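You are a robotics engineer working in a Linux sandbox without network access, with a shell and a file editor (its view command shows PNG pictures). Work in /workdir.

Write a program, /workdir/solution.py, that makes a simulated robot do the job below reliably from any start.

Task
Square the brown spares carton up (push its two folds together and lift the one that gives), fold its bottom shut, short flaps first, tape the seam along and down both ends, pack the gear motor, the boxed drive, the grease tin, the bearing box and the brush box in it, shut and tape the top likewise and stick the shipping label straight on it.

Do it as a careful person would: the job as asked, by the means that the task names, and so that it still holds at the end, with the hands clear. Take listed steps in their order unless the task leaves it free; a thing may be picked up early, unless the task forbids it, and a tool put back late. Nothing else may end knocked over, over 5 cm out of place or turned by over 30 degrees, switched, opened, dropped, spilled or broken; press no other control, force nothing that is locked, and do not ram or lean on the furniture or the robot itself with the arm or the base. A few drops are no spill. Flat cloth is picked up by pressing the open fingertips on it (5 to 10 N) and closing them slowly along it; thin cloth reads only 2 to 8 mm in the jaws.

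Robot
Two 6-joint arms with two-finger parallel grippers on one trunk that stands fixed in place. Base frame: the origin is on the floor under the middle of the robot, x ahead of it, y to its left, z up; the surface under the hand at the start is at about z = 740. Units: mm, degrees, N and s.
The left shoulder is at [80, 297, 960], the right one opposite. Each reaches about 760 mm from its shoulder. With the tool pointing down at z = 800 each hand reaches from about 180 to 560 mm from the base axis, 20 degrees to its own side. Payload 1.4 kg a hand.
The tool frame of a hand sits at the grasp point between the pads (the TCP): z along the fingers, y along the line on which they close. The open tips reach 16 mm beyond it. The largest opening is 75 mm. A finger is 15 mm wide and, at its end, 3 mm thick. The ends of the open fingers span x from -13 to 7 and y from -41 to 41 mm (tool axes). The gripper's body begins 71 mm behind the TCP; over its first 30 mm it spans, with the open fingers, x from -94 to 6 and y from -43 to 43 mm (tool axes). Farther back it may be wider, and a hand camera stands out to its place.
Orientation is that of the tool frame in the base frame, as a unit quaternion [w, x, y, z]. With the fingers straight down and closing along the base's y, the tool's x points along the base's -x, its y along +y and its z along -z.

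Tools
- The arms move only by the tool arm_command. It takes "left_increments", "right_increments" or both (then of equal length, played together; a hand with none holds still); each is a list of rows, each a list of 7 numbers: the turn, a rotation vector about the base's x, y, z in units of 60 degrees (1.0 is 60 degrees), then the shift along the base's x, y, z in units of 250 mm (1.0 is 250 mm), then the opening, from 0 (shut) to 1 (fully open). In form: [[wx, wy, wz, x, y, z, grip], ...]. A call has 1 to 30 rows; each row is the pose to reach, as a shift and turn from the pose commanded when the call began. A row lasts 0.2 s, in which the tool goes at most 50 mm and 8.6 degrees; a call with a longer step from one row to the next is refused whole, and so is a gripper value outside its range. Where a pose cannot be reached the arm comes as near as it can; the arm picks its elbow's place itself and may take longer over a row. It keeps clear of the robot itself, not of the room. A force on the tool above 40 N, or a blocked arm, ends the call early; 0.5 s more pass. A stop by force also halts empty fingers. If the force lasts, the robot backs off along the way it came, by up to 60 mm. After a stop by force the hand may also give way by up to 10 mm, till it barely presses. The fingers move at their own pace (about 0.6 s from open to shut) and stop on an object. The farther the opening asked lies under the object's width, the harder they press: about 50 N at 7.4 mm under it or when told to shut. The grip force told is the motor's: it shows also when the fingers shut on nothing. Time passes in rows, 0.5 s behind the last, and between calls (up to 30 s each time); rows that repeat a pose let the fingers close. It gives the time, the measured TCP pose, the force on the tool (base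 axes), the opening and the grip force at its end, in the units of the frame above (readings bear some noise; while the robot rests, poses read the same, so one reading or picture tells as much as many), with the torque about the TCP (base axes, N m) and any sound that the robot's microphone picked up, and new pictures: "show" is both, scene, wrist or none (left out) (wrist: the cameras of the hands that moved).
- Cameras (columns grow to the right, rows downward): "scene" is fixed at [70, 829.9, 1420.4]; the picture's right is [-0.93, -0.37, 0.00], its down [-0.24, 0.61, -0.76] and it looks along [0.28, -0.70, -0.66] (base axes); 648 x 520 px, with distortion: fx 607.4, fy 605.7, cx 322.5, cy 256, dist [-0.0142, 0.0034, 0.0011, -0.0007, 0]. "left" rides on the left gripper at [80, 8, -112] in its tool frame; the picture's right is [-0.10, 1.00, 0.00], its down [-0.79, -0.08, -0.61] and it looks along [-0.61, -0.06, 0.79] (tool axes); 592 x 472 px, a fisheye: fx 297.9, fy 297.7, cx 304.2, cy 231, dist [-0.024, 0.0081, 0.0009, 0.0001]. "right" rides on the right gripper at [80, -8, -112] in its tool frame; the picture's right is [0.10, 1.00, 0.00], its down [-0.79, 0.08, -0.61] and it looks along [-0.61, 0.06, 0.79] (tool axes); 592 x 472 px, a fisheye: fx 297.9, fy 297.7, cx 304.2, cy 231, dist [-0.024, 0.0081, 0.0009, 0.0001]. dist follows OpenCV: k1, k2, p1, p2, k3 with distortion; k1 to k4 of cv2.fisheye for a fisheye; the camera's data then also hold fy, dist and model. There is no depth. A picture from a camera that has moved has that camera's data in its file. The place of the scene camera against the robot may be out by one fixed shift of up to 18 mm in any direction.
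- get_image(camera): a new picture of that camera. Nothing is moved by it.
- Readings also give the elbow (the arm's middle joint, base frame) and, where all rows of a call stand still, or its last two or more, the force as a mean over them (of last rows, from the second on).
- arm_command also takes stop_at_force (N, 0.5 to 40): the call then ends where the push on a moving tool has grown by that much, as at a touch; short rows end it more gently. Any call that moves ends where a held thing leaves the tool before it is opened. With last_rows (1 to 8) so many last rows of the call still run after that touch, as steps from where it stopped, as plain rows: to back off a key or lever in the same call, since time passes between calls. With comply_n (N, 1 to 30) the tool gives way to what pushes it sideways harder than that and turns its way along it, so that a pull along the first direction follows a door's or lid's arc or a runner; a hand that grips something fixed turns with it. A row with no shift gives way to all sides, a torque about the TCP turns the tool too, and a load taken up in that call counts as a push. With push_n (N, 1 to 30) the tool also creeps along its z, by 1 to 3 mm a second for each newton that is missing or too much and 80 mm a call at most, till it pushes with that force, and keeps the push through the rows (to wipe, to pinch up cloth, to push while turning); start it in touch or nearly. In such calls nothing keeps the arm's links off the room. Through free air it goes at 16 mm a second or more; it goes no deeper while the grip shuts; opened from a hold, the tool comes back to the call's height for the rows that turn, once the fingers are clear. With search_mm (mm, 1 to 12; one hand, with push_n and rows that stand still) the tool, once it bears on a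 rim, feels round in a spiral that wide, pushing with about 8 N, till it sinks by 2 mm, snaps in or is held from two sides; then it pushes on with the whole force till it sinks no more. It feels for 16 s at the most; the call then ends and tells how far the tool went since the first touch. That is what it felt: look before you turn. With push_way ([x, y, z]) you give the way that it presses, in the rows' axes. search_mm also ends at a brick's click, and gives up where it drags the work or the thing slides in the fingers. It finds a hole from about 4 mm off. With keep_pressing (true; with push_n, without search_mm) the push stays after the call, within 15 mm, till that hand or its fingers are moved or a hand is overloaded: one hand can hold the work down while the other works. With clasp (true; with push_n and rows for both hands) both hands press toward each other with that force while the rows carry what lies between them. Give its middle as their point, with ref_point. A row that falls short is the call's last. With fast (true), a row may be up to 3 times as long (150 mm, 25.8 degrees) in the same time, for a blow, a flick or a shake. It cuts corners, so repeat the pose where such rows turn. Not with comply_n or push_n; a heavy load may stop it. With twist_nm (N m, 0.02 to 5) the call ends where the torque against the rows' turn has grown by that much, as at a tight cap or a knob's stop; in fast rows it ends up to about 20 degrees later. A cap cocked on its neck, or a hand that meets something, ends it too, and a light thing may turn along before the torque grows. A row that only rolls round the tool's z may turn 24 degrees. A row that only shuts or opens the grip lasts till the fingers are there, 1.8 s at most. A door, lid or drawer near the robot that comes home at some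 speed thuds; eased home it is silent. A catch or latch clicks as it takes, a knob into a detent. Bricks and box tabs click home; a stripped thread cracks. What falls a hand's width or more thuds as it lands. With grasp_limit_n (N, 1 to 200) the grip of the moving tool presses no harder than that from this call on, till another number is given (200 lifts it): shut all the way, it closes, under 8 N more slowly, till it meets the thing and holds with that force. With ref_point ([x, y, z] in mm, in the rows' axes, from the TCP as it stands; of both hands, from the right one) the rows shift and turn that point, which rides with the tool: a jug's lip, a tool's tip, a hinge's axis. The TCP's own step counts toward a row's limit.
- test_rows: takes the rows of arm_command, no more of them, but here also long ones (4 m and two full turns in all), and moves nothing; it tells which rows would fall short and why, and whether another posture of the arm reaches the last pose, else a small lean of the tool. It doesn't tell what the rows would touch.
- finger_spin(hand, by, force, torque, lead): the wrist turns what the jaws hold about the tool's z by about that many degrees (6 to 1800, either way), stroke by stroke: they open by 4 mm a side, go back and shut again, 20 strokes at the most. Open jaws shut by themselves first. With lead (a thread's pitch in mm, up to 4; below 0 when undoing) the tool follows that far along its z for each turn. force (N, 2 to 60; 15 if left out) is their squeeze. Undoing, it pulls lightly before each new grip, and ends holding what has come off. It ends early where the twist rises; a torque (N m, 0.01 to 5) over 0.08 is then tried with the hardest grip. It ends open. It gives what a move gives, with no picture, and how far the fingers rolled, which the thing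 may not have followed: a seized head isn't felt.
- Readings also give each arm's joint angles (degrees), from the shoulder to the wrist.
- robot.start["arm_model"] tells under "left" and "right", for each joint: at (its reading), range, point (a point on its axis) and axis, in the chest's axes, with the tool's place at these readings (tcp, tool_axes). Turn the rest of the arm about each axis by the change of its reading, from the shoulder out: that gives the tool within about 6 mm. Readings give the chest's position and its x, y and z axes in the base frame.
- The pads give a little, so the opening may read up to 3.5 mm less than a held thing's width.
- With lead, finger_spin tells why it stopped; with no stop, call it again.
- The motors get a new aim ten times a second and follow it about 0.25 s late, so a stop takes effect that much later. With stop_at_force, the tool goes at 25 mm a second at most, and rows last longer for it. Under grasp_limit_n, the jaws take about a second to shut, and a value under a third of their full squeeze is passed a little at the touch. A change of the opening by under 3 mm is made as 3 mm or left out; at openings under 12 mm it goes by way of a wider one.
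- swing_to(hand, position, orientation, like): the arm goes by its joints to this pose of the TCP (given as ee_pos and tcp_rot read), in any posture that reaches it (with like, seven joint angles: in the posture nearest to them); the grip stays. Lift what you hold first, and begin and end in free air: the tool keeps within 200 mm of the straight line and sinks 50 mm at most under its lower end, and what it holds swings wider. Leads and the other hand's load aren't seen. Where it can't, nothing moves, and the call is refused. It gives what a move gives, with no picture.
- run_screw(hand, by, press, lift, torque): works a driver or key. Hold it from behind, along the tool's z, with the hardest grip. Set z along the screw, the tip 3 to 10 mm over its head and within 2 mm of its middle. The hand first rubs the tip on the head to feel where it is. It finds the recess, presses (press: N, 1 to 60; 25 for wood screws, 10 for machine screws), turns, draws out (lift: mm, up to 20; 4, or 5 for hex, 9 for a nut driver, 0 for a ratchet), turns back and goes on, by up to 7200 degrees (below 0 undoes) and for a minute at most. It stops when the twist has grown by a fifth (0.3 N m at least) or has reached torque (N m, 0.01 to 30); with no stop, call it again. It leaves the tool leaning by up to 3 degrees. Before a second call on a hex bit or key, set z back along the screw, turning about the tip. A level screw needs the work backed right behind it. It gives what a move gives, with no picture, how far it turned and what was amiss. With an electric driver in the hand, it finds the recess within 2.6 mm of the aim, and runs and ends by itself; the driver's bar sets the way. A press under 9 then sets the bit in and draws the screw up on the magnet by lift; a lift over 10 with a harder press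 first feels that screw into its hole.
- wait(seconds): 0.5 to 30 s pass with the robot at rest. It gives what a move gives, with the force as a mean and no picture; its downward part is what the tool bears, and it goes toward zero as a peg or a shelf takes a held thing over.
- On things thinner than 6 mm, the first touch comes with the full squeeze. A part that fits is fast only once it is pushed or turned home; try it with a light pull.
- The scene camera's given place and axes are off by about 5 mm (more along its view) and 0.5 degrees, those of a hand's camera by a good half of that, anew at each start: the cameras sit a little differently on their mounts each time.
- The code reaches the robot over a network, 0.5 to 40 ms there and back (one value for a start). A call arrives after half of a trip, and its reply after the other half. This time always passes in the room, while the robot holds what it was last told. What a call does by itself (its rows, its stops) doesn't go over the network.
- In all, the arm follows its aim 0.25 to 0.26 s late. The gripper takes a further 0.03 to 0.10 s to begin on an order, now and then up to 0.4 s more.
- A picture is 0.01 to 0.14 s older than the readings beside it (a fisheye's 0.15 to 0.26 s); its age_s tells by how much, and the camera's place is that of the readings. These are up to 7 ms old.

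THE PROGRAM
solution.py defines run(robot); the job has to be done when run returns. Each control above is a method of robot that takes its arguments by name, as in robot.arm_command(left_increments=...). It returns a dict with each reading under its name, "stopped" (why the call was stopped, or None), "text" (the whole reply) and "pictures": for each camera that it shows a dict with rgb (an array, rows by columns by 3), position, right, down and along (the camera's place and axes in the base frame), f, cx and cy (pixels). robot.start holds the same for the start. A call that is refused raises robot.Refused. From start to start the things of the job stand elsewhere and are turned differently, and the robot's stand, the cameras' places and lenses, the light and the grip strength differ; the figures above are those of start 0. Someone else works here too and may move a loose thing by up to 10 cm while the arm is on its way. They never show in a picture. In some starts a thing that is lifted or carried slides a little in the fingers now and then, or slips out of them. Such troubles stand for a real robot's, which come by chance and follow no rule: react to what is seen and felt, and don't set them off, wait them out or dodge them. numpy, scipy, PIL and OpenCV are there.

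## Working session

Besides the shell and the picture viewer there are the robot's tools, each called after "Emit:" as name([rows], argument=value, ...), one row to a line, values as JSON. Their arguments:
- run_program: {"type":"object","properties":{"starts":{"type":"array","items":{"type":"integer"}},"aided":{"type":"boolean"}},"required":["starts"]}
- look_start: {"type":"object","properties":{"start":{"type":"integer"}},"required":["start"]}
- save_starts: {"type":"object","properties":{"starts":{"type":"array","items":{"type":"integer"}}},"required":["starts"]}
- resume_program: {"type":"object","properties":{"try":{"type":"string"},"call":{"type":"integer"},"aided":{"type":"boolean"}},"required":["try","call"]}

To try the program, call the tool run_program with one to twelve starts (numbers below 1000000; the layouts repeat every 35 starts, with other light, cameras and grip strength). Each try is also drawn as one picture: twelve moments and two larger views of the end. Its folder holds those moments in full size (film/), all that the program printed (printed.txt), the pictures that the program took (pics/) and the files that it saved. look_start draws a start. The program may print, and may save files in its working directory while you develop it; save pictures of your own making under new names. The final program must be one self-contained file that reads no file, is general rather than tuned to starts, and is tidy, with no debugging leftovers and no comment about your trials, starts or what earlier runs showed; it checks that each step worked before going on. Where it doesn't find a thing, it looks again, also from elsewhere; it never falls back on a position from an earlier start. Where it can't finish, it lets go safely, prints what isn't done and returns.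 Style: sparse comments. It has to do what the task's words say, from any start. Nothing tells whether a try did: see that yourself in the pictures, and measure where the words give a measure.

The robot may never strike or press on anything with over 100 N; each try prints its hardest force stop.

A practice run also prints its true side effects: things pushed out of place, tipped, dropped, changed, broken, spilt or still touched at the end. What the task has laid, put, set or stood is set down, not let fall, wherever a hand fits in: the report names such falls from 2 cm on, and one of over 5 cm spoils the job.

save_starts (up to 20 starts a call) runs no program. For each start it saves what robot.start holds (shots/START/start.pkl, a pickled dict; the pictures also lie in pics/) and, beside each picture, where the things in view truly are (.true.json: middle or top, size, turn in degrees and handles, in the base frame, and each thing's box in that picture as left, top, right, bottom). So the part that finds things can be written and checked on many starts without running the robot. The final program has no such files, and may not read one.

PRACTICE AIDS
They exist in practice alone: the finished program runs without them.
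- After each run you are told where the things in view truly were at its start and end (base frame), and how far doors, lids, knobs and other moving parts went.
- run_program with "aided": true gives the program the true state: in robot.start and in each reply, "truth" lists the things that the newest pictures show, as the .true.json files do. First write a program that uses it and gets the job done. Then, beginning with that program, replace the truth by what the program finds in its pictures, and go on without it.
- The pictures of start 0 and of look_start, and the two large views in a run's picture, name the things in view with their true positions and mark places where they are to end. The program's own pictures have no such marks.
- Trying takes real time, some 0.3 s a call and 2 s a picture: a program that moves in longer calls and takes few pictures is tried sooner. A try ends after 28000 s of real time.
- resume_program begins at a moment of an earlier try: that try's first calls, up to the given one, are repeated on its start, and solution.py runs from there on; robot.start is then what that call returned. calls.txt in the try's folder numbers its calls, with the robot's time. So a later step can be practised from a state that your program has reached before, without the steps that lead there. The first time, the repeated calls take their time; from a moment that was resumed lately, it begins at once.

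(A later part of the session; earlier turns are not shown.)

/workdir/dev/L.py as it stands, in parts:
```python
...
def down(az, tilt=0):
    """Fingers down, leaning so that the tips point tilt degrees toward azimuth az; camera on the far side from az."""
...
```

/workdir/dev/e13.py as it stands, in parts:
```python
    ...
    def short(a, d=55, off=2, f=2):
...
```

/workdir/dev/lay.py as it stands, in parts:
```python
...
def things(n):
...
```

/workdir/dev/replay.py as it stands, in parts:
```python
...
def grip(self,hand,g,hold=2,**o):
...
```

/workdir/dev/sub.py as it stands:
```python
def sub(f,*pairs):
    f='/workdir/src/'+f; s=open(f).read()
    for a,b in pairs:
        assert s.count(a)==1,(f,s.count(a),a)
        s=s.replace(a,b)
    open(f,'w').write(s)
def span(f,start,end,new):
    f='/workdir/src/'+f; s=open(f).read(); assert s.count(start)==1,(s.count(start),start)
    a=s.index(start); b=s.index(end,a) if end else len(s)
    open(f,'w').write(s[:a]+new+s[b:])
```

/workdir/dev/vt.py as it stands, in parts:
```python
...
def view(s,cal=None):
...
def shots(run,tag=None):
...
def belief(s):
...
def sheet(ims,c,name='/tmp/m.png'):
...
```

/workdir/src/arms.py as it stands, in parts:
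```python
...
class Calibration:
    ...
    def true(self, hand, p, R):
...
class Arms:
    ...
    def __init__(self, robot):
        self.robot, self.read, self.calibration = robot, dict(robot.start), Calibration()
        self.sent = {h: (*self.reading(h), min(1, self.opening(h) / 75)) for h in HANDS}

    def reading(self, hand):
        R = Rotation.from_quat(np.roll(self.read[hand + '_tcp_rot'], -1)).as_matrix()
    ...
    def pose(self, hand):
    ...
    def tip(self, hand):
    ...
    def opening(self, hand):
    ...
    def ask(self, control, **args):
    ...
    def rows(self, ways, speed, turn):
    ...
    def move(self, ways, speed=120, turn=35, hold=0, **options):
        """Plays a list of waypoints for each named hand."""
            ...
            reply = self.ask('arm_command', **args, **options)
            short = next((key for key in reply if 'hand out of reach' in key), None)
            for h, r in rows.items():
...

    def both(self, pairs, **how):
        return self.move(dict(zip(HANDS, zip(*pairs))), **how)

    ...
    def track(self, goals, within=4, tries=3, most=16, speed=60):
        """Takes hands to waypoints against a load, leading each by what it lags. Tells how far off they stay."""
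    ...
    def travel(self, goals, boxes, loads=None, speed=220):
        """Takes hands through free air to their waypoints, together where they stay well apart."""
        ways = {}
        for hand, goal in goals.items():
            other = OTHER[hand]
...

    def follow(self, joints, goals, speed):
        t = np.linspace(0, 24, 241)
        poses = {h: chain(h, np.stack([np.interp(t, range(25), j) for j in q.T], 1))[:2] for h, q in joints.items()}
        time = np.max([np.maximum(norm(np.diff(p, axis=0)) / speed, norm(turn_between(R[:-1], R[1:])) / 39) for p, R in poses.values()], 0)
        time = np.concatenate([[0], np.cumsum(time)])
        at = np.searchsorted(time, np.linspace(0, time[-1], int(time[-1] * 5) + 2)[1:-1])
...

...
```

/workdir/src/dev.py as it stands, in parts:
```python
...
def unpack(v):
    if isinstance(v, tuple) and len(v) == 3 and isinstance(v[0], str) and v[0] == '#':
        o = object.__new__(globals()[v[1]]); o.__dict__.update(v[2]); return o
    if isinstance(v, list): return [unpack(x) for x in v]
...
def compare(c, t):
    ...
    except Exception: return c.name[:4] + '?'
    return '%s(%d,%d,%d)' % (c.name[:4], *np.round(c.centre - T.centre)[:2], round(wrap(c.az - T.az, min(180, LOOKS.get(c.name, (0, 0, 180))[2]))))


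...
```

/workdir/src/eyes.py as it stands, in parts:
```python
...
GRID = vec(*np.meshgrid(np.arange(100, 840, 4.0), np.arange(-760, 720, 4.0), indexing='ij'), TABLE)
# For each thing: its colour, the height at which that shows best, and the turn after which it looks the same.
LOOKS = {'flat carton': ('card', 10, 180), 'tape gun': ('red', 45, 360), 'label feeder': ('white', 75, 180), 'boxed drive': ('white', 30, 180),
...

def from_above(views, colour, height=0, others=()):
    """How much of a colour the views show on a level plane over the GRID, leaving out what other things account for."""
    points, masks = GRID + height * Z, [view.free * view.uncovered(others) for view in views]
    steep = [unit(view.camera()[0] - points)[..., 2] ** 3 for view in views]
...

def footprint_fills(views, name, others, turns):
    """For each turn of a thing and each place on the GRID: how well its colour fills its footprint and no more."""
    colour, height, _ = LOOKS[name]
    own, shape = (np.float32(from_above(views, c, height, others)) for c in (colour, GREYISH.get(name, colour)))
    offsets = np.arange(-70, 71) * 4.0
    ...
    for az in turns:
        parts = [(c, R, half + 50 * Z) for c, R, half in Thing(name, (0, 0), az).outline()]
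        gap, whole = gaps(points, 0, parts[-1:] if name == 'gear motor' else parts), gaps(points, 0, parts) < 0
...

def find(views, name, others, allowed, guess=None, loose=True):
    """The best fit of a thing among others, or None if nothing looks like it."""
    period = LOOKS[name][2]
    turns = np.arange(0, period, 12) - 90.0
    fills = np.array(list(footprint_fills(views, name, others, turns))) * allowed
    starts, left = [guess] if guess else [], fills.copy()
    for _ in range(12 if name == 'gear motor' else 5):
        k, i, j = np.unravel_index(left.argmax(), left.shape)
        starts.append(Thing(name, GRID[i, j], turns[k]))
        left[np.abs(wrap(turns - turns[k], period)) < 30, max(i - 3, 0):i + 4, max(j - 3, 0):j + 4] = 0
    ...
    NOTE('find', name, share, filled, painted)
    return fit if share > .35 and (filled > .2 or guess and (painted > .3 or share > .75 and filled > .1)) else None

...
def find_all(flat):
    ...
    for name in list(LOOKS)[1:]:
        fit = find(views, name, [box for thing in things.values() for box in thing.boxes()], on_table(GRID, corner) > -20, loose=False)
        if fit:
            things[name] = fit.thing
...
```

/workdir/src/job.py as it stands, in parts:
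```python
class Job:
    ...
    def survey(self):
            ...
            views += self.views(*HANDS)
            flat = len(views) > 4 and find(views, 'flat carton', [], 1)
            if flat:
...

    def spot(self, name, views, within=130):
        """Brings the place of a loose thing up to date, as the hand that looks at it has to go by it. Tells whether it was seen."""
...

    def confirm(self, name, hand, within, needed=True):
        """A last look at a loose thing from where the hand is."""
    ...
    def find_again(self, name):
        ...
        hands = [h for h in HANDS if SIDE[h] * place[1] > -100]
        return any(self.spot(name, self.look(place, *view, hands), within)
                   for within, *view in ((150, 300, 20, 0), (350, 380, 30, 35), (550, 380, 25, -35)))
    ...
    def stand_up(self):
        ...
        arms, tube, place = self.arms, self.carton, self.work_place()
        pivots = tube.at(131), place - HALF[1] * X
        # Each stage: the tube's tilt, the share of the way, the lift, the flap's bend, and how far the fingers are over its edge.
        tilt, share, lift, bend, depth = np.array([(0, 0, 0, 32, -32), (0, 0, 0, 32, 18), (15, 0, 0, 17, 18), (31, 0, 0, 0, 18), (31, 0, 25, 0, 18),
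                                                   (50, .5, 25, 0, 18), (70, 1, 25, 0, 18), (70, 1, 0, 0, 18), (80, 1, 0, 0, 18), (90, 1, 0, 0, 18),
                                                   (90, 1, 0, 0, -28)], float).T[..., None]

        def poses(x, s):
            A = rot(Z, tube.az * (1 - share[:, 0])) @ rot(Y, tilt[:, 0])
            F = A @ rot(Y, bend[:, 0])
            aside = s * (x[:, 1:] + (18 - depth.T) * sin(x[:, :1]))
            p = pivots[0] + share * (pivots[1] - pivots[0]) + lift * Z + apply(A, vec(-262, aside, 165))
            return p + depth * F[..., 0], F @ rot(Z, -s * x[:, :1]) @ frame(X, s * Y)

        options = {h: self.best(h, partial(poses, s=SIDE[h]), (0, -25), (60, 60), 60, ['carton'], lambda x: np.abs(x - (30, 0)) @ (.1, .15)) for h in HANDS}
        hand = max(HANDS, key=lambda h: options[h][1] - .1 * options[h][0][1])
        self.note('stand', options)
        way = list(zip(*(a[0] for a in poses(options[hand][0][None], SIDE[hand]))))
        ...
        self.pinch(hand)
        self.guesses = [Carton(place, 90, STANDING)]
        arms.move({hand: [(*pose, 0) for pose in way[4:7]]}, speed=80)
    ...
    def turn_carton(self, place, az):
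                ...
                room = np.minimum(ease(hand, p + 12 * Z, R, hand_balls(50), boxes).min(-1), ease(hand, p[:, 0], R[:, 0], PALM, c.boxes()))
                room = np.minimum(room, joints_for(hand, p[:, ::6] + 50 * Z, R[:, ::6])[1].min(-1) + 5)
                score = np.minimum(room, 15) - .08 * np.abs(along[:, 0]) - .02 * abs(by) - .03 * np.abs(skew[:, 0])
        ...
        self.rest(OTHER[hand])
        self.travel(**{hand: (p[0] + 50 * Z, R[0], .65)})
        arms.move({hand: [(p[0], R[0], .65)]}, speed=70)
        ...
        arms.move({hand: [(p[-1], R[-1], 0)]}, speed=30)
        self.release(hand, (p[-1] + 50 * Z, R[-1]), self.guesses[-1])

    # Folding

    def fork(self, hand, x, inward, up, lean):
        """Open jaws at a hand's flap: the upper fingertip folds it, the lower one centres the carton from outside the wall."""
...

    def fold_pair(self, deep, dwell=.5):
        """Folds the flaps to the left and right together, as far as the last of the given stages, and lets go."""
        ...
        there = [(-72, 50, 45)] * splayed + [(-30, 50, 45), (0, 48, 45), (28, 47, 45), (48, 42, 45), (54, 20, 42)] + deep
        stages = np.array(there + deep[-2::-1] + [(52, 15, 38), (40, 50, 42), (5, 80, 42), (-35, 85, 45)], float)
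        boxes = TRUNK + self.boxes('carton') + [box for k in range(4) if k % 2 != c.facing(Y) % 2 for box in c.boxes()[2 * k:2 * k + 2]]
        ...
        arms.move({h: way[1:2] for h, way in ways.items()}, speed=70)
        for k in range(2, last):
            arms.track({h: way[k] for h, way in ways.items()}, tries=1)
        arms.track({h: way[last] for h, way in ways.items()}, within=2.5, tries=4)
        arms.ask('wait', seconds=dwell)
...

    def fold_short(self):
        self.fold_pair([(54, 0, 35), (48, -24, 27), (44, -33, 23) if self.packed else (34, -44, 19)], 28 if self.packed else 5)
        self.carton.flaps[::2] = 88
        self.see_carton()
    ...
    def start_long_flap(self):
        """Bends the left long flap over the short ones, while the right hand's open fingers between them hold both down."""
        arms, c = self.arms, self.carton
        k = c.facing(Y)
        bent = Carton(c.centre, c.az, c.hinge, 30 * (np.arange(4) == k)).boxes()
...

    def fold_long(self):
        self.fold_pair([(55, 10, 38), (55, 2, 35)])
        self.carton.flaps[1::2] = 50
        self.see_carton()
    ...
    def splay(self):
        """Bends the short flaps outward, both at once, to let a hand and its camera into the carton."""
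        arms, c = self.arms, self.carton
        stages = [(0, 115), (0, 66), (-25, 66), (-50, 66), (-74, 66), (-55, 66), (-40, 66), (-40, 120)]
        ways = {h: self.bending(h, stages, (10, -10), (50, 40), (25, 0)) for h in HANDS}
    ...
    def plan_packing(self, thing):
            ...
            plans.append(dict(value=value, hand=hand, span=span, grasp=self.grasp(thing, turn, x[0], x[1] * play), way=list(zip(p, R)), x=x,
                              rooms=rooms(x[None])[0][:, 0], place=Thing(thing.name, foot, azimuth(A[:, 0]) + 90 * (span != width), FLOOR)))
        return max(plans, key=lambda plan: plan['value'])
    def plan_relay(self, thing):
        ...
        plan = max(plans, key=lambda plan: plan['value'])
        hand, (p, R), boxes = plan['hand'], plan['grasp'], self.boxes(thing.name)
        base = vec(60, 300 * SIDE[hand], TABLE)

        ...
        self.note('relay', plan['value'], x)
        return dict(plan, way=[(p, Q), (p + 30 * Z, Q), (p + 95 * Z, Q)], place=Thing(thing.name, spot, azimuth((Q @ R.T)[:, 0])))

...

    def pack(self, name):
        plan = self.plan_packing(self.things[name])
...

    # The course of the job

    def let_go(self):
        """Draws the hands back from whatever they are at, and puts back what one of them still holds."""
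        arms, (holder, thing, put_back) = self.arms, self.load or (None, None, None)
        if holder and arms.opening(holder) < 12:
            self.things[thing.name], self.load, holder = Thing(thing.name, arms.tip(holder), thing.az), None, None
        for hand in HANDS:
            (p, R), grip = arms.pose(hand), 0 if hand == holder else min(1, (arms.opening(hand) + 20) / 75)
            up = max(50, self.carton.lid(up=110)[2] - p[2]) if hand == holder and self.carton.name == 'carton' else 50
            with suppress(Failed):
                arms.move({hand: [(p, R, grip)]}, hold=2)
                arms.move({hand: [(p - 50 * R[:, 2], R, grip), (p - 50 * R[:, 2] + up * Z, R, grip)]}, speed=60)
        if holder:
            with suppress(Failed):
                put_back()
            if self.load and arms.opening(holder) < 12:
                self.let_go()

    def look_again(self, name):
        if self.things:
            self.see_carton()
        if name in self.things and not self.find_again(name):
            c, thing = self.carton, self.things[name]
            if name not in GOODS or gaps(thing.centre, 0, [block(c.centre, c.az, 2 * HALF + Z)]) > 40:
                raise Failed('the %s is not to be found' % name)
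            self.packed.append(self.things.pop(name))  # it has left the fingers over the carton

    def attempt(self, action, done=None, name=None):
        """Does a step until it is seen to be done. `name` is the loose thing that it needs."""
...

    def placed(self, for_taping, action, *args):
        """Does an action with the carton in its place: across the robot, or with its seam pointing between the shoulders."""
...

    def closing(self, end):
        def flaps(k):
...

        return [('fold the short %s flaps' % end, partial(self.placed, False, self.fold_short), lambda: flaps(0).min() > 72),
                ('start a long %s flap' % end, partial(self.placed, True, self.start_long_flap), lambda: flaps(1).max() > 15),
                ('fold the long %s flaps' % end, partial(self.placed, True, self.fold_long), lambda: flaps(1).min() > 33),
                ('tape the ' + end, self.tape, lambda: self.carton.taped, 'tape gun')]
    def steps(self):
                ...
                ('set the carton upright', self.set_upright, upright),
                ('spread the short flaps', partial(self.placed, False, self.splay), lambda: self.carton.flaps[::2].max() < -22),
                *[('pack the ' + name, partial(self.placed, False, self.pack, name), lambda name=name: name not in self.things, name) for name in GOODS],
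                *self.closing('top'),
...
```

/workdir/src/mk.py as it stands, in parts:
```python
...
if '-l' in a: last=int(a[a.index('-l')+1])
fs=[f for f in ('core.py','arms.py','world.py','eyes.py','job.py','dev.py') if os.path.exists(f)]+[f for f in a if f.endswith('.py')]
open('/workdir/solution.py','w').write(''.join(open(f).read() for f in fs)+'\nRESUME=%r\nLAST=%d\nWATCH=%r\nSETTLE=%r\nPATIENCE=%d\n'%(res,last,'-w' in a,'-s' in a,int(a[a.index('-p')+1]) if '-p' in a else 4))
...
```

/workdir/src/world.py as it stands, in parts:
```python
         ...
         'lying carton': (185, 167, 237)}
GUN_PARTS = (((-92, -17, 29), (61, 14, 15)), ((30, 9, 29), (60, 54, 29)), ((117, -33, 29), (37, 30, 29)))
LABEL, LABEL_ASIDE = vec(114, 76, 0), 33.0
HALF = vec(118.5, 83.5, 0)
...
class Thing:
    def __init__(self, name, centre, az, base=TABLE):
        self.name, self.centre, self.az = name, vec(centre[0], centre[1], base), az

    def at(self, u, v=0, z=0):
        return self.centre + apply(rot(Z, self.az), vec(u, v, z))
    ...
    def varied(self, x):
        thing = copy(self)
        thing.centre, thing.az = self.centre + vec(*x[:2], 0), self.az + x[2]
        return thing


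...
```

```bash
cd /workdir; for n in 18 22 24 25 26 28; do echo == $n; grep -n -E "AGAIN|FAILED|>>" runs/108_start$n/log.txt | cut -c1-230 | head -14; done; cat dev/drypatch.py; cat dev/vt.py
```

```text
== 18
112:   >> 511 stopped in row 8 (right hand): the arm was blocked; the commanded pose is now the measured one
113:AGAIN t=511 pack the grease tin stopped in row 8 (right hand): the arm was blocked; the commanded pose is now the measured one ['placed:1866', 'pack:1805', 'carry:1799']
114:   >> 522 right hand out of reach, approached as far as the arm can: row 10 (row 10: the arm is stretched; short by 11.0 mm and 0.0 degrees)
121:AGAIN t=534 pack the bearing box the fingers have met something ['placed:1866', 'pack:1808', 'carry:1790']
131:AGAIN t=570 pack the bearing box the fingers have met something ['placed:1866', 'pack:1808', 'carry:1790']
207:AGAIN t=917 stick the label on the label feeder has moved ['stick_label:1550', 'take_label:1542', 'confirm:1045']
== 22
165:   >> 767 stopped in row 4 (right hand): the force on the tool passed its limit at 42 N (the readings are from after the stop); the commanded pose is now the measured one
166:AGAIN t=767 fold the long top flaps stopped in row 4 (right hand): the force on the tool passed its limit at 42 N (the readings are from after the ['placed:1866', 'fold_long:1329', 'fold_pair:1270']
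185:   >> 861 left hand out of reach, approached as far as the arm can: row 19 (row 19: the arm would meet the other arm; short by 3.0 mm and 1.0 degrees)
186:AGAIN t=861 tape the top left hand out of reach, approached as far as the arm can ['tape:1491', 'move:356']
202:   >> 945 right hand out of reach, approached as far as the arm can: row 24 (row 24: the arm would meet the other arm; short by 5.0 mm and 1.0 degrees)
203:AGAIN t=946 tape the top right hand out of reach, approached as far as the arm can ['tape:1489', 'go:1464', 'move:356']
219:   >> 1027 right hand out of reach, approached as far as the arm can: row 25 (row 25: the arm would meet the other arm; short by 3.0 mm and 0.0 degrees)
220:AGAIN t=1028 tape the top right hand out of reach, approached as far as the arm can ['tape:1489', 'go:1464', 'move:356']
236:   >> 1110 right hand out of reach, approached as far as the arm can: row 25 (row 25: the arm would meet the other arm; short by 5.0 mm and 1.0 degrees)
237:AGAIN t=1110 tape the top right hand out of reach, approached as far as the arm can ['tape:1489', 'go:1464', 'move:356']
253:   >> 1192 right hand out of reach, approached as far as the arm can: row 26 (row 26: the arm would meet the other arm; short by 6.0 mm and 1.0 degrees)
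254:AGAIN t=1193 tape the top right hand out of reach, approached as far as the arm can ['tape:1489', 'go:1464', 'move:356']
255:FAILED tape the top out of patience ['attempt:1855', 'note:1978']
== 24
176:FAILED fold the short top flaps it does not take effect ['attempt:1856']
== 25
117:AGAIN t=527 pack the bearing box the bearing box has moved ['placed:1866', 'pack:1805', 'carry:1786']
121:   >> 537 stopped in row 6 (left hand): the force on the tool passed its limit at 54 N (the readings are from after the stop); the commanded pose is now the measured one
122:AGAIN t=537 pack the bearing box stopped in row 6 (left hand): the force on the tool passed its limit at 54 N (the readings are from after the  ['placed:1866', 'pack:1805', 'carry:1787']
129:   >> 561 stopped in row 6 (left hand): the force on the tool passed its limit at 52 N (the readings are from after the stop); the commanded pose is now the measured one
130:AGAIN t=561 pack the bearing box stopped in row 6 (left hand): the force on the tool passed its limit at 52 N (the readings are from after the  ['placed:1866', 'pack:1805', 'carry:1787']
131:   >> 569 right hand out of reach, approached as far as the arm can: row 10 (row 10: joint 4 at its end (1 is at the shoulder); short by 6.0 mm and 0.0 degrees)
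138:   >> 586 stopped in row 6 (left hand): the force on the tool passed its limit at 52 N (the readings are from after the stop); the commanded pose is now the measured one
139:AGAIN t=586 pack the bearing box stopped in row 6 (left hand): the force on the tool passed its limit at 52 N (the readings are from after the  ['placed:1866', 'pack:1805', 'carry:1787']
146:   >> 611 stopped in row 6 (left hand): the force on the tool passed its limit at 49 N (the readings are from after the stop); the commanded pose is now the measured one
147:AGAIN t=611 pack the bearing box stopped in row 6 (left hand): the force on the tool passed its limit at 49 N (the readings are from after the  ['placed:1866', 'pack:1805', 'carry:1787']
154:   >> 637 stopped in row 6 (left hand): the force on the tool passed its limit at 49 N (the readings are from after the stop); the commanded pose is now the measured one
155:AGAIN t=637 pack the bearing box stopped in row 6 (left hand): the force on the tool passed its limit at 49 N (the readings are from after the  ['placed:1866', 'pack:1805', 'carry:1787']
156:FAILED pack the bearing box out of patience ['attempt:1855', 'note:1978']
== 26
89:AGAIN t=434 pack the gear motor the gear motor has moved ['placed:1866', 'pack:1808', 'carry:1786']
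134:   >> 575 stopped in row 19 (left hand): the held thing left the tool; the commanded pose is now the measured one
135:AGAIN t=575 pack the bearing box stopped in row 19 (left hand): the held thing left the tool; the commanded pose is now the measured one ['placed:1866', 'pack:1808', 'carry:1799']
142:AGAIN t=602 pack the bearing box the bearing box is not to be found ['look_again:1837']
148:AGAIN t=621 pack the bearing box the bearing box is not to be found ['look_again:1837']
154:AGAIN t=638 pack the bearing box the bearing box is not to be found ['look_again:1837']
160:AGAIN t=656 pack the bearing box the bearing box is not to be found ['look_again:1837']
161:FAILED pack the bearing box out of patience ['attempt:1855', 'note:1978']
== 28
24:   >> 90 stopped in row 10 (right hand): the force on the tool passed its limit at 40 N (the readings are from after the stop); the commanded pose is now the measured one
25:AGAIN t=90 square the carton stopped in row 10 (right hand): the force on the tool passed its limit at 40 N (the readings are from after th ['square:1159', 'move:356']
32:AGAIN t=140 stand the carton up the carton is not as it should be ['stand_up:1194', 'release:1206', 'see_carton:1026']
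36:AGAIN t=164 stand the carton up the carton is not as it should be ['look_again:1833', 'see_carton:1026']
40:AGAIN t=186 stand the carton up the carton is not as it should be ['look_again:1833', 'see_carton:1026']
44:AGAIN t=208 stand the carton up the carton is not as it should be ['look_again:1833', 'see_carton:1026']
48:AGAIN t=230 stand the carton up the carton is not as it should be ['look_again:1833', 'see_carton:1026']
49:FAILED stand the carton up out of patience ['attempt:1855', 'note:1978']
D.views=lambda j,*h:[None]*len(h)
D.spot=lambda j,*a:True
D.update_carton=lambda j,v:True
D.roller_miss=lambda j,r:m.vec(0,0,0)
m.is_taped=lambda v,c:m.LOG['step'].startswith('tape')
m.is_labelled=lambda v,c:'label' in m.LOG['step']
m.SETTLE=False
def _upd(j,v): j.guesses=[]; return True
D.update_carton=_upd
def _survey(j):
    t=m.merged([j.arms.robot.s]); f=m.true_flat(t) if any(k.endswith('wall') for k in t) else None
    if f is None or 'carton' in t: c=t['carton']; az=c['yaw']+90; f=m.Thing('flat carton',m.vec(*c['centre'])-80*m.heading(az+90),az)
    j.things={k:m.true_thing(k,t[k]) for k in m.GOODS+('tape gun','label feeder') if k in t}; j.things['carton']=f
    n=j.arms.robot.n; C=json.load(open('/workdir/data/corners.json'))
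    j.corner=m.vec(*C.get(str(n),(f.at(0,80)[0]-170,f.at(0,80)[1]-800)),740)
    j.arms.travel({h:(m.vec(290,290*m.SIDE[h],1040),m.aimed(-15*m.SIDE[h],25),0) for h in m.HANDS},[])
D.survey=_survey
_grip=m.DevArms.grip
def grip(a,hand,g,**k):
    import inspect
    v=_grip(a,hand,g,**k); f=inspect.stack()[1]
    return 22 if f.function=='take_gun' else f.frame.f_locals['plan']['span'] if f.function=='carry' else v
m.DevArms.grip=grip
import os; os.environ['OMP_NUM_THREADS']=os.environ['OPENBLAS_NUM_THREADS']='1'
import glob,pickle,time,sys
for f in ('core','arms','world','eyes','job','dev'): exec(open('/workdir/src/%s.py'%f).read())
cv2.setNumThreads(1)
def view(s,cal=None):
    s=dict(s,rgb=cv2.imdecode(s['rgb'],1))
    if 'calibration' not in s or cal:
        cal=cal or Calibration(); h=s['hand']
        if 'calibration' in s:
            old=Calibration(); old.__dict__.update(s['calibration']); i=HANDS.index(h)
            rd={k:(*old.command(k,*v[:2],0)[:2],v[2]) for k,v in s['poses'].items()}; p,R=s['poses'][h][:2]
            s=dict(s,poses=rd,position=rd[h][0]+rd[h][1]@(R.T@(s['position']-p)-old.offsets[i,6:]))
        s=cal.placed(s,h,s['poses'][h][:2]); s['poses']={k:(*cal.true(k,*v[:2]),v[2]) for k,v in s['poses'].items()}
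    else:
        c=Calibration(); c.__dict__.update(s['calibration']); s['calibration']=c
    return View(s)
def shots(run,tag=None):
    return [s for d in sorted(glob.glob('/workdir/runs/%s'%run+('' if '_' in run else '*')+'/log.pkl')) for s in pickle.load(open(d,'rb'))['shots'] if tag in (None,s['tag'])]
def belief(s):
    b=unpack(pickle.loads(s['belief']))
    for t in b['things'].values():
        if isinstance(t,Carton) and not hasattr(t,'shear'): t.shear=0.
    return b
def draw(fits,k=1,crop=None):
    ims={}
    for f in fits:
        P=marked(f.thing.outline(),f.marks)
        for v,e,(seen,n,w,like) in zip(f.views,f.errors,f.edges(1)):
            im=ims.setdefault(id(v),cv2.resize(np.uint8(v.shot['rgb'][...,::-1]*(.6+.4*v.free[...,None])),None,fx=k,fy=k,interpolation=cv2.INTER_CUBIC if k>=1 else cv2.INTER_AREA))
            for p,l in zip(v.project(P[seen],e),like.max(1)): cv2.circle(im,tuple(np.int32(((p+.5)*k-.5)*8)),8,(255,255,0) if l>.45 else (0,0,255),-1,8,3)
    return [np.ascontiguousarray(im[::-1,::-1]) for im in ims.values()]
def sheet(ims,c,name='/tmp/m.png'):
    ims=list(ims)
    while len(ims)%c: ims.append(ims[0]*0)
    cv2.imwrite(name,np.vstack([np.hstack(ims[i:i+c]) for i in range(0,len(ims),c)]))
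print=builtins.print
```

```bash
cd /workdir; for n in 15 17 22 27 29; do echo == $n; awk '/^\[(5|6|7|17|18|19)\]/{p=1;print;next} /^\[/{p=0} p&&/(seen|turn )/{print}' runs/108_start$n/log.txt | sed -e 's/fit carton [0-9.]*;//' -e 's/ tip.*//' | cut -c1-150 | head -18; done
```

```text
== 15
[5] start a long bottom flap t=145
  turn 12.8 left 63.7
      seen moved [-3. -5.] 0 cart(-8,-4,1) sh-2 [87. -4. 88.  0.] | c[409.  -2. 871.] az-24
      seen moved [ 5. -8.] -1 cart(-1,-2,0) sh-3 [91. 29. 88. -4.] | c[408. -11. 871.] az-25
[6] fold the long bottom flaps t=214
      seen moved [2. 5.] -3 cart(-4,-2,0) sh-1 [100.  52.  85.  49.] | c[413.  -7. 871.] az-28
[7] tape the bottom t=242
      seen moved [-10.   6.] 1 cart(-7,-2,0) sh-1 [84. 88. 82. 84.] | c[405.  -0. 871.] az-27
[17] start a long top flap t=670
  turn 13.1 left 66.4
      seen moved [-1. -9.] -2 cart(-6,0,-1) sh1 [77. -2. 81. -1.] | c[410.  -9. 792.] az-25
      seen moved [ 4. -7.] 0 cart(-2,-4,-1) sh2 [83. 29. 87. -3.] | c[410. -13. 792.] az-25
[18] fold the long top flaps t=733
      seen moved [19. 26.] -12 cart(-3,-4,-1) sh2 [84. 30. 87.  0.] | c[430.  13. 792.] az-38
  turn 14.7 right 14.4
      seen moved [11.  7.] -1 cart(-4,-7,-1) sh1 [85. 31. 87. -1.] | c[420.  13. 792.] az-24
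      seen moved [-0.  2.] -5 cart(-4,-4,-1) sh2 [89. 51. 89. 49.] | c[420.  12. 792.] az-28
[19] tape the top t=794
== 17
[5] start a long bottom flap t=135
  turn 12.8 left 65.5
      seen moved [ 1. -2.] 0 cart(3,12,3) sh-1 [86. -1. 82.  0.] | c[403. -14. 871.] az-26
      seen moved [ 2. -7.] 0 cart(3,10,2) sh-2 [90. 28. 83. -3.] | c[405. -20. 871.] az-26
[6] fold the long bottom flaps t=201
      seen moved [1. 2.] -6 cart(2,11,1) sh1 [90. 50. 85. 49.] | c[407. -19. 871.] az-30
[7] tape the bottom t=227
      seen moved [-21.  17.] 1 cart(1,12,1) sh1 [84. 97. 86. 95.] | c[387.  -3. 871.] az-29
[17] start a long top flap t=639
  turn 13.1 left 65.5
      seen moved [ -1. -10.] -2 cart(2,14,2) sh-0 [77. -1. 76.  0.] | c[401. -24. 792.] az-28
      seen moved [ 2. -5.] 0 cart(5,12,2) sh-0 [86. 29. 83. -3.] | c[401. -28. 792.] az-28
[18] fold the long top flaps t=702
      seen moved [ 3. -1.] -9 cart(6,14,2) sh-0 [88. 49. 87. 50.] | c[403. -31. 792.] az-37
[19] tape the top t=726
    roller 0.00;AGAIN t=751 tape the top the roller is not to be seen ['tape:1474', 'roller_miss:2012', 'roller_miss:1442']
      seen moved [-3.  1.] 0 cart(3,15,2) sh-0 [90. 44. 87. 48.] | c[403. -30. 792.] az-37
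      seen moved [-7.  5.] 0 cart(1,15,2) sh1 [83. 88. 89. 61.] | c[396. -25. 792.] az-37
== 22
[5] start a long bottom flap t=151
  turn 12.7 left 70.4
      seen moved [-2. -6.] 0 cart(0,-6,-1) sh-1 [86.  0. 84. -1.] | c[451.  65. 871.] az-17
      seen moved [7. 1.] -1 cart(6,2,-2) sh-0 [87. 29. 83. -5.] | c[452.  59. 871.] az-16
[6] fold the long bottom flaps t=220
      seen moved [0. 2.] -2 cart(-1,-6,0) sh-1 [92. 51. 83. 50.] | c[459.  69. 871.] az-19
[7] tape the bottom t=246
      seen moved [-12.  12.] 0 cart(0,-2,-1) sh-0 [84. 88. 83. 86.] | c[446.  76. 871.] az-19
[17] start a long top flap t=689
  turn 12.9 left 73.7
      seen moved [-0. -4.] -2 cart(4,-3,-2) sh1 [79. -0. 78. -2.] | c[449.  66. 792.] az-17
      seen moved [ 4. -5.] -1 cart(7,-5,-3) sh2 [84. 29. 86. -4.] | c[450.  62. 792.] az-17
[18] fold the long top flaps t=754
      seen moved [18. 25.] -7 cart(6,-8,-3) sh2 [84. 30. 86.  1.] | c[468.  91. 792.] az-24
      seen moved [ 3. -5.] -9 cart(7,-9,-3) sh2 [90. 50. 90. 51.] | c[470.  87. 792.] az-33
[19] tape the top t=797
      seen moved [-31. -17.] -14 cart(6,-6,-2) sh2 [90. 90. 89. 92.] | c[440.  68. 792.] az133
      seen moved [ 1. -1.] 0 cart(7,-8,-3) sh2 [89. 90. 89. 85.] | c[440.  68. 792.] az133
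== 27
[5] start a long bottom flap t=140
  turn 12.9 left 68.8
      seen moved [ 5. -4.] 0 cart(1,12,3) sh-2 [88. -0. 81. -1.] | c[390.  20. 871.] az-23
      seen moved [3. 0.] 0 cart(3,16,3) sh-2 [89. 30. 83. -4.] | c[391.  17. 871.] az-24
[6] fold the long bottom flaps t=205
      seen moved [0. 4.] -3 cart(1,14,2) sh1 [95. 51. 87. 52.] | c[393.  23. 871.] az-25
[7] tape the bottom t=231
      seen moved [-21.  12.] 1 cart(-2,15,2) sh1 [ 83.  90.  86. 110.] | c[375.  35. 871.] az-24
[17] start a long top flap t=662
  turn 13.2 left 69.1
      seen moved [ 0. -6.] -2 cart(2,15,2) sh0 [78. -2. 78. -1.] | c[384.  16. 792.] az-24
      seen moved [ 1. -4.] 0 cart(2,15,2) sh-0 [85. 29. 83. -3.] | c[384.  11. 792.] az-25
[18] fold the long top flaps t=725
      seen moved [2. 3.] -5 cart(5,16,2) sh0 [88. 50. 87. 49.] | c[384.  12. 792.] az-31
[19] tape the top t=752
      seen moved [-8.  3.] 0 cart(2,16,2) sh1 [84. 91. 85. 87.] | c[379.  16. 792.] az-30
== 29
[5] start a long bottom flap t=154
  turn 12.7 left 67.9
      seen moved [ 1. -4.] 0 cart(-1,10,2) sh-2 [86. -3. 81. -1.] | c[400.   9. 871.] az-25
      seen moved [ 3. -3.] 0 cart(4,12,3) sh-2 [90. 29. 83. -3.] | c[398.   4. 871.] az-25
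[6] fold the long bottom flaps t=222
      seen moved [-4.  3.] -4 cart(-2,11,1) sh1 [93. 50. 87. 49.] | c[401.   9. 871.] az-28
[7] tape the bottom t=247
      seen moved [-19.  16.] 0 cart(-3,13,1) sh2 [88. 97. 86. 96.] | c[383.  23. 871.] az-28
[17] start a long top flap t=660
  turn 13.2 left 68.5
      seen moved [ 2. -6.] -2 cart(1,12,2) sh-0 [76. -2. 77. -1.] | c[399.   5. 792.] az-26
      seen moved [ 3. -8.] 0 cart(0,10,2) sh-1 [86. 28. 83. -3.] | c[403.  -1. 792.] az-26
[18] fold the long top flaps t=722
      seen moved [2. 3.] -6 cart(0,10,2) sh0 [89. 48. 87. 48.] | c[404.   1. 792.] az-31
[19] tape the top t=748
      seen moved [-6.  3.] 0 cart(0,10,2) sh1 [83. 98. 89. 64.] | c[399.   5. 792.] az-31
```

```bash
cd /workdir; cp -r src src_108; cat > /tmp/e1.py <<'EOF'
exec(open('/workdir/dev/sub.py').read())
# arms
sub('arms.py',
("""        self.sent = {h: (*self.reading(h), min(1, self.opening(h) / 75)) for h in HANDS}
""","""        self.sent = {h: (*self.reading(h), min(1, self.opening(h) / 75)) for h in HANDS}
        self.adrift = False  # whether the robot may hold another pose than the one that was sent
"""))
span('arms.py',"""            short = next((key for key in reply if 'hand out of reach' in key), None)""","""    def both(self, pairs""",
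"""            stop, short = reply['stopped'], np.array(re.findall(r'short by ([\\d.]+) mm and ([\\d.]+) degrees', reply['text']), float)
            for h, r in rows.items():
                self.sent[h] = (*self.reading(h), r[i:i + 30][-1][2]) if stop else r[i:i + 30][-1]
            lost = re.search(r'row (\\d+) \\((\\w+) hand\\): the held thing left', stop or '')
            if lost and self.sent[lost[2]][2] > 0:  # open jaws hold nothing that could be lost
                rest = {h: [(*self.calibration.true(h, p, R), grip) for p, R, grip in r[i + int(lost[1]) - 1:]] for h, r in rows.items()}
                return self.move(rest, speed, turn, **options)
            self.adrift |= bool(stop or short.size)
            if stop or (short.reshape(-1, 2) > (8, 4)).any():
                self.settle()
                raise Failed(stop or 'a pose is out of reach')

    def settle(self):
        \"\"\"Makes the poses that the robot holds known ones again.\"\"\"
        for h in HANDS if self.adrift else ():
            self.sent[h] = (*self.reading(h), self.sent[h][2])
            with suppress(Failed):
                self.ask('swing_to', hand=h, position=self.read[h + '_ee_pos'], orientation=self.read[h + '_tcp_rot'], like=self.read[h + '_joint angles'])
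        self.adrift = False

""")
sub('arms.py',
("""        ways = {}
        for hand, goal in goals.items():""","""        self.settle()
        ways = {}
        for hand, goal in goals.items():"""),
("""        poses = {h: chain(h, np.stack([np.interp(t, range(25), j) for j in q.T], 1))[:2] for h, q in joints.items()}
        time = np.max([np.maximum(norm(np.diff(p, axis=0)) / speed, norm(turn_between(R[:-1], R[1:])) / 39) for p, R in poses.values()], 0)
""","""        joints = {h: np.stack([np.interp(t, range(25), j) for j in q.T], 1) for h, q in joints.items()}
        poses = {h: chain(h, q)[:2] for h, q in joints.items()}
        time = np.max([(norm(np.diff(p, axis=0)) / speed, norm(turn_between(R[:-1], R[1:])) / 39, np.abs(np.diff(joints[h], axis=0)).max(1) / 58)
                       for h, (p, R) in poses.items()], (0, 1))
"""))
sub('world.py',("vec(114, 76, 0), 33.0","vec(114, 76, 0), 36.0"))
# folding
span('job.py',"    def fold_pair(self, deep, dwell=.5):","        stages = np.array(there","""    def fold_pair(self, deep, dwell=.5, lead=0):
        \"\"\"Folds the flaps to the left and right, as far as the last of the given stages, and lets go.

        The hand whose flap is farther in goes ahead by itself up to the stage `lead`.
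        \"\"\"
        arms, c = self.arms, self.carton
        angles = {h: c.flaps[c.facing(SIDE[h] * Y)] for h in HANDS}
        leader, least = max(HANDS, key=angles.get), min(angles.values())
        under = [(-110, 5, 45), (-64, 5, 45), (-50, 36, 45)] if least < -45 else [(-72, 50, 45)] if least < -12 else []
        there = under + [(-30, 50, 45), (0, 48, 45), (28, 47, 45), (48, 42, 45), (54, 20, 42)] + deep
""")
sub('job.py',
("""        for k in range(2, last):
            arms.track({h: way[k] for h, way in ways.items()}, tries=1)
""","""        for k in range(2, lead + 1):
            arms.track({leader: ways[leader][k]}, tries=1)
        for k in range(2, last):
            arms.track({h: way[k] for h, way in ways.items() if h != leader or k > lead}, tries=1)
"""),
("self.fold_pair([(55, 10, 38), (55, 2, 35)])","self.fold_pair([(55, 10, 38), (55, 2, 35)], lead=4 if self.packed else 0)"))
# standing up
span('job.py',"        pivots = tube.at(131), place - HALF[1] * X\n","        # Each stage: the tube's tilt","")
sub('job.py',
("(90, 1, 0, 0, -28)], float)","(90, 1, 0, 0, -42)], float)"),
("""            A = rot(Z, tube.az * (1 - share[:, 0])) @ rot(Y, tilt[:, 0])
""","""            A = rot(Z, tube.az + (s * x[:, 2:] - tube.az) * share.T) @ rot(Y, tilt[:, 0])
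"""),
("""            aside = s * (x[:, 1:] + (18 - depth.T) * sin(x[:, :1]))
            p = pivots[0] + share * (pivots[1] - pivots[0]) + lift * Z + apply(A, vec(-262, aside, 165))
""","""            aside = s * (x[:, 1:2] + (18 - depth.T) * sin(x[:, :1]))
            pivot = tube.at(131) + share * (place - HALF[1] * heading(s * x[:, 2:]) - tube.at(131))
            p = pivot + lift * Z + apply(A, vec(-262, aside, 165))
"""),
("""        options = {h: self.best(h, partial(poses, s=SIDE[h]), (0, -25), (60, 60), 60, ['carton'], lambda x: np.abs(x - (30, 0)) @ (.1, .15)) for h in HANDS}
        hand = max(HANDS, key=lambda h: options[h][1] - .1 * options[h][0][1])
""","""        options = {h: self.best(h, partial(poses, s=SIDE[h]), (0, -25, 0), (60, 60, 30), 60, ['carton'],
                                lambda x: np.abs(x - (30, 0, 0)) @ (.1, .15, .25), enough=10) for h in HANDS}
        hand = max(HANDS, key=lambda h: min(options[h][1], 10) - options[h][0] @ (0, .1, .1))
"""),
("self.guesses = [Carton(place, 90, STANDING)]","self.guesses = [Carton(place, 90 + SIDE[hand] * options[hand][0][2], STANDING)]"),
("joints_for(hand, p[:, ::6] + 50 * Z, R[:, ::6])","joints_for(hand, p[:, ::6] + 60 * Z, R[:, ::6])"),
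("(p[0] + 50 * Z, R[0], .65)","(p[0] + 60 * Z, R[0], .65)"),
("(p[-1] + 50 * Z, R[-1]), self","(p[-1] + 60 * Z, R[-1]), self"))
EOF
python3 /tmp/e1.py; grep -n "SIZES\[" src/job.py src/eyes.py src/world.py src/dev.py | cut -c1-170; grep -h "short by" runs/*/log.txt | cut -c1-260 | sed -e 's/[0-9]\+/N/g' | sort | uniq -c | sort -rn | head
```

```text
src/job.py:92:        target = c.lid() if c.name == 'carton' else c.at(-35, 0, .7 * SIZES[c.name][2])
src/job.py:151:            clear = (np.abs(passing) - vec(*SIZES[flat.name]) / 2)[..., :2].max(-1).min(-1)
src/job.py:757:        return heading(turn) * np.asarray(offset)[..., None] + max(8, SIZES[thing.name][2] - 18) * Z - TIP * R[..., 2], R
src/job.py:761:        length, width, _ = SIZES[thing.name]
src/job.py:775:        c, (length, width, tall) = self.carton, SIZES[thing.name]
src/job.py:835:            free = gaps(spot + 20 * Z, SIZES[thing.name][0] / 2, boxes)
src/job.py:847:        wide, size = min(1, (plan['span'] + 22) / 75), vec(*SIZES[name])
src/world.py:42:        size = vec(*SIZES[self.name])
src/world.py:104:        length, _, height = SIZES[self.name]
      8    >> N right hand out of reach, approached as far as the arm can: row N (row N: the arm would meet the other arm; short by N.N mm and N.N degrees)
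      4    >> N left hand out of reach, approached as far as the arm can: ro  N: the arm would meet the other arm; short by N.N mm and N.N degrees)
      3    >> N left hand out of reach, approached as far as the arm can: row N (row N: the arm would meet the other arm; short by N.N mm and N.N degrees)
      2    >> N left hand out of reach, approached as far as the arm can: ro N: the arm would meet the other arm; short by N.N mm and N.N degrees)
      1    >> N right hand out of reach, approached as far as the arm can: row N (row N: the arm is stretched; short by N.N mm and N.N degrees)
      1    >> N right hand out of reach, approached as far as the arm can: row N (row N: joint N at its end (N is at the shoulder); short by N.N mm and N.N degrees)
      1    >> N left hand out of reach, approached as far as the arm can: row N (row N: the arm can't take that pose from this posture; short by N.N mm and N.N degrees)
      1    >> N left hand out of reach, approached as far as the arm can: ro 't take that pose from this posture; short by N.N mm and N.N degrees)
```

```bash
cd /workdir; cat > /tmp/e2.py <<'EOF'
exec(open('/workdir/dev/sub.py').read())
sub('world.py',
("""        self.name, self.centre, self.az = name, vec(centre[0], centre[1], base), az

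""","""        self.name, self.centre, self.az, self.size = name, vec(centre[0], centre[1], base), az, SIZES.get(name)

    @property
    def period(self):
        \"\"\"The turn after which it looks the same.\"\"\"
        return PERIODS.get(self.name) or (90 if self.size[0] == self.size[1] else 180)

    def put(self, centre, az, base=TABLE):
        thing = copy(self)
        thing.centre, thing.az = vec(centre[0], centre[1], base), az
        return thing

    def rolled(self):
        thing = copy(self)
        thing.size = self.size[0], self.size[2], self.size[1]
        return thing

"""),
("size = vec(*SIZES[self.name])","size = vec(*self.size)"),
("length, _, height = SIZES[self.name]","length, _, height = self.size"),
("""        thing = copy(self)
        thing.centre, thing.az = self.centre + vec(*x[:2], 0), self.az + x[2]
        return thing
""","""        return self.put(self.centre[:2] + x[:2], self.az + x[2], self.centre[2])
"""),
("GUN_PARTS = (","PERIODS = {'tape gun': 360, 'gear motor': 360, 'grease tin': 1}\nGUN_PARTS = ("))
span('eyes.py',"# For each thing: its colour","\n\ndef from_above","""# For each thing: its colour, and the height at which that shows best.
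LOOKS = {'flat carton': ('card', 10), 'tape gun': ('red', 45), 'label feeder': ('white', 75), 'boxed drive': ('white', 30),
         'bearing box': ('blue', 20), 'brush box': ('yellow', 18), 'grease tin': ('tin', 26), 'gear motor': ('dark', 39)}
""")
sub('eyes.py',
("def footprint_fills(views, name, others, turns):","def footprint_fills(views, thing, others, turns):"),
("    colour, height, _ = LOOKS[name]\n","    name, (colour, height) = thing.name, LOOKS[thing.name]\n"),
("in Thing(name, (0, 0), az).outline()]","in thing.put((0, 0), az).outline()]"),
('''def find(views, name, others, allowed, guess=None, loose=True):
    """The best fit of a thing among others, or None if nothing looks like it."""
    period = LOOKS[name][2]
''','''def find(views, sought, others, allowed, known=False, loose=True):
    """The best fit of a thing among others, or None if nothing looks like it. If its last place is `known`, that is tried too."""
    name, period = sought.name, sought.period
'''),
("footprint_fills(views, name, others, turns))) * allowed","footprint_fills(views, sought, others, turns))) * allowed"),
("starts, left = [guess] if guess else [], fills.copy()","starts, left = [sought] * known, fills.copy()"),
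("starts.append(Thing(name, GRID[i, j], turns[k]))","starts.append(sought.put(GRID[i, j], turns[k]))"),
("filled > .2 or guess and","filled > .2 or known and"),
("""        fit = find(views, name, [box for thing in things.values() for box in thing.boxes()], on_table(GRID, corner) > -20, loose=False)
""","""        others = [box for thing in things.values() for box in thing.boxes()]
        fit = find(views, Thing(name, corner, 0), others, on_table(GRID, corner) > -20, loose=False)
"""))
span('job.py',"    def spot(self, name, views, within=130):","    def confirm(self, name",'''    def spot(self, name, views, within=130, fallen=False):
        """Brings the place of a loose thing up to date, as the hand that looks at it has to go by it. Tells whether it was seen."""
        old = self.things[name]
        shapes = [old, old.rolled()] if fallen and 'box' in name else [old]
        fits = [find(views, shape.put(old.centre, old.az), self.others(name), norm(GRID - old.centre) < within, True) for shape in shapes]
        fit = max(filter(None, fits), key=lambda fit: fit.support()[1] + .05 * (fit is fits[0]), default=None)
        if fit:
            new, centre = fit.thing, fit.thing.centre - fit.errors[:, 3:].mean(0)
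            self.things[name] = new.put(centre, old.az + wrap(new.az - old.az, new.period), centre[2])
        return bool(fit)

''')
sub('job.py',
("find(views, 'flat carton', [], 1)","find(views, Thing('flat carton', X, 0), [], 1)"),
("self.look(place, *view, hands), within)","self.look(place, *view, hands), within, True)"),
(".7 * SIZES[c.name][2]",".7 * c.size[2]"),
("vec(*SIZES[flat.name])","vec(*flat.size)"),
("max(8, SIZES[thing.name][2] - 18)","max(8, thing.size[2] - 18)"),
("""        length, width, _ = SIZES[thing.name]
        A, boxes = rot(Z, thing.az), TRUNK + self.boxes(thing.name)
""","""        length, width, _ = thing.size
        A, boxes = rot(Z, thing.az), TRUNK + self.boxes(thing.name) + self.carton.boxes(4.5)
"""),
("= self.carton, SIZES[thing.name]","= self.carton, thing.size"),
("SIZES[thing.name][0] / 2","thing.size[0] / 2"),
("vec(*SIZES[name])","vec(*planned.size)"),
("place=Thing(thing.name, foot, azimuth","place=thing.put(foot, azimuth"),
("place=Thing(thing.name, spot, azimuth","place=thing.put(spot, azimuth"),
("""        hand, (p, R), boxes = plan['hand'], plan['grasp'], self.boxes(thing.name)
""","""        hand, (p, R) = plan['hand'], plan['grasp']
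        boxes = self.boxes(thing.name) + [block(self.work_place(), 90, (330, 170, 165))]
"""))
span('job.py',"    def pack(self, name):","    # The course of the job",'''    def make_room(self, thing):
        """Sets the carton farther from a thing that lies too near it."""
        c, boxes = self.carton, self.others('carton')
        rim = c.at(np.linspace(-1, 1, 7)[:, None] * HALF[0], vec(-1, 0, 1) * HALF[1], 20).reshape(-1, 3)

        def score(x):
            shift = vec(*x.T, 0)
            clear = gaps(rim + shift[:, None], 0, boxes).min(-1)
            room = np.minimum(np.minimum(clear - 20, on_table(c.centre + shift, self.corner) - 85), 0)
            return 3 * room + norm(c.centre + shift - thing.centre) - .6 * np.maximum(c.centre[0] + x[:, 0] - 420, 0)

        self.turn_carton(c.centre + vec(*search(score, (-60, -120), (60, 120), size=120)[0], 0), c.az)

    def pack(self, name):
        self.place_carton()
        plan = self.plan_packing(self.things[name])
        self.note('plan', plan['hand'], plan['value'], plan['rooms'], plan['x'])
        if plan['rooms'][0] < 8 and plan['rooms'].min() < 3:
            relay = self.plan_relay(self.things[name])
            if relay['value'] < 2 and norm(self.things[name].centre - self.carton.centre) < 300:
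                self.make_room(self.things[name])
                relay = self.plan_relay(self.things[name])
            self.carry(name, relay)
            self.place_carton()
            plan = self.plan_packing(self.things[name])
            self.note('plan', plan['hand'], plan['value'], plan['rooms'], plan['x'])
        self.carry(name, plan)
        self.packed.append(self.things.pop(name))
        self.see_carton()

''')
span('job.py',"    def let_go(self):","    def attempt(self",'''    def let_go(self):
        """Draws the hands back from whatever they are at, and puts back what one of them still holds."""
        arms, (holder, thing, put_back) = self.arms, self.load or (None, None, None)
        if holder and arms.grip(holder, 0) < 12:
            self.things[thing.name], self.load, holder = thing.put(arms.tip(holder), thing.az), None, None
        for hand in HANDS:
            (p, R), grip = arms.pose(hand), 0 if hand == holder else min(1, (arms.opening(hand) + 20) / 75)
            up = max(50, self.carton.lid(up=110)[2] - p[2]) if hand == holder and self.carton.name == 'carton' else 50
            with suppress(Failed):
                arms.move({hand: [(p, R, grip)]}, hold=2)
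                arms.move({hand: [(p - 50 * R[:, 2], R, grip), (p - 50 * R[:, 2] + up * Z, R, grip)]}, speed=60)
        if holder:
            put_back()

    def look_again(self, name):
        if self.things:
            self.see_carton()
        if name in self.things:
            c, found = self.carton, self.find_again(name)
            if name in GOODS and gaps(self.things[name].at(0, 0, 100), 0, [block(c.centre, c.az, 2 * HALF + 400 * Z)]) < (0 if found else 40):
                self.packed.append(self.things.pop(name))  # it has left the fingers over the carton
            elif not found:
                raise Failed('the %s is not to be found' % name)

''')
span('job.py',"    def placed(self, for_taping","    def closing(self","")
sub('job.py',
("""    # Folding

""",'''    def place_carton(self, for_taping=False):
        """Sees that the carton is in its place: across the robot, or with its seam pointing between the shoulders."""
        place = self.work_place(405 if for_taping else 385)
        az, turn, shift = (.1 * place[1] - 24, 6, 30) if for_taping else (90, 10, 45)
        for _ in range(2):
            c = self.carton
            if (abs(wrap(c.az - az, 180)) > turn or norm(c.centre - place) > shift) and np.abs(c.flaps[1::2]).min() < 15:
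                self.turn_carton(place, az)

    # Folding

'''),
("    def fold_short(self):\n","    def fold_short(self):\n        self.place_carton()\n"),
("    def fold_long(self):\n","    def fold_long(self):\n        self.place_carton(for_taping=True)\n"),
("""hold both down.\"\"\"
""","""hold both down.\"\"\"
        self.place_carton(for_taping=True)
"""),
("""camera into the carton.\"\"\"
""","""camera into the carton.\"\"\"
        self.place_carton()
"""),
("partial(self.placed, False, self.fold_short)","self.fold_short"),
("partial(self.placed, True, self.start_long_flap)","self.start_long_flap"),
("partial(self.placed, True, self.fold_long)","self.fold_long"),
("partial(self.placed, False, self.splay)","self.splay"),
("partial(self.placed, False, self.pack, name)","partial(self.pack, name)"))
sub('dev.py',
("min(180, LOOKS.get(c.name, (0, 0, 180))[2])","180 if c.name == 'carton' else min(180, c.period)"),
("o.__dict__.update(v[2]); return o","o.__dict__.update(v[2]); o.__dict__.setdefault('size', SIZES.get(o.name)); return o"))
EOF
python3 /tmp/e2.py; cd src; ./mk.py -w -p 5; cd ..; grep -n "find(" dev/*.py | cut -c1-160 | head; cat > /tmp/t26.py <<'EOF'
exec(open('/workdir/dev/vt.py').read())
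def NOTE(*a): print('   ',*['%.2f'%x if isinstance(x,(float,np.floating)) else x for x in a])
S=[s for s in shots('108_start26') if s['tag']=='look/<genexpr>']
print(len(S))
ims=[]
for t in sorted({s['time'] for s in S})[:3]:
    ss=[s for s in S if abs(s['time']-t)<.01]; V=[view(s) for s in ss]; b=belief(ss[0]); old=b['things']['bearing box']
    tr=merged(ss).get('bearing box'); print(t,[s['hand'] for s in ss],old.centre,tr and (tr['centre'],tr.get('size')))
    oth=[x for k,v in b['things'].items() if k!='bearing box' for x in v.boxes()]
    for sh in (old,old.rolled()):
        f=find(V,sh,oth,norm(GRID-old.centre)<350,True); print('  ',sh.size,f and (f.thing.centre,f.thing.az,f.support()))
    ims+=[s2 for s2 in [cv2.imdecode(s['rgb'],1)[::-1,::-1,::-1] for s in ss]]
sheet(ims[:3],3)
EOF
python3 /tmp/t26.py
```

```text
dev/closetest.py:10:    f=find([v],name,others,norm(GRID-g.centre)<130,g); T=true_thing(name,merged([s])[name])
dev/survtest.py:7:    flat=find(V,'flat carton',[],1)
12
597.7 ['left'] [398.  421.5 742.7] ([549.0, 162.0, 761.0], [42.0, 42.0, 28.0])
    find bearing box 0.74 0.30 0.19
   (42, 42, 28) (array([546.3, 154.5, 740. ]), np.float64(-78.60886116896143), (np.float64(5.528620973111389), np.float64(0.7442525751668163)))
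    find bearing box 0.69 0.43 0.25
   (42, 28, 42) (array([542.5, 165.4, 740. ]), np.float64(-73.6425871501426), (np.float64(7.448565311077862), np.float64(0.6896843795330105)))
599.3 ['left'] [398.  421.5 742.7] ([549.0, 162.0, 761.0], [42.0, 42.0, 28.0])
    find bearing box 0.83 0.06 0.00
   (42, 42, 28) None
    find bearing box 0.92 0.08 0.06
   (42, 28, 42) None
602.4 ['left'] [398.  421.5 742.7] ([549.0, 162.0, 761.0], [42.0, 42.0, 28.0])
    find bearing box 0.27 0.00 0.00
   (42, 42, 28) None
    find bearing box 0.31 0.00 0.00
   (42, 28, 42) None
```

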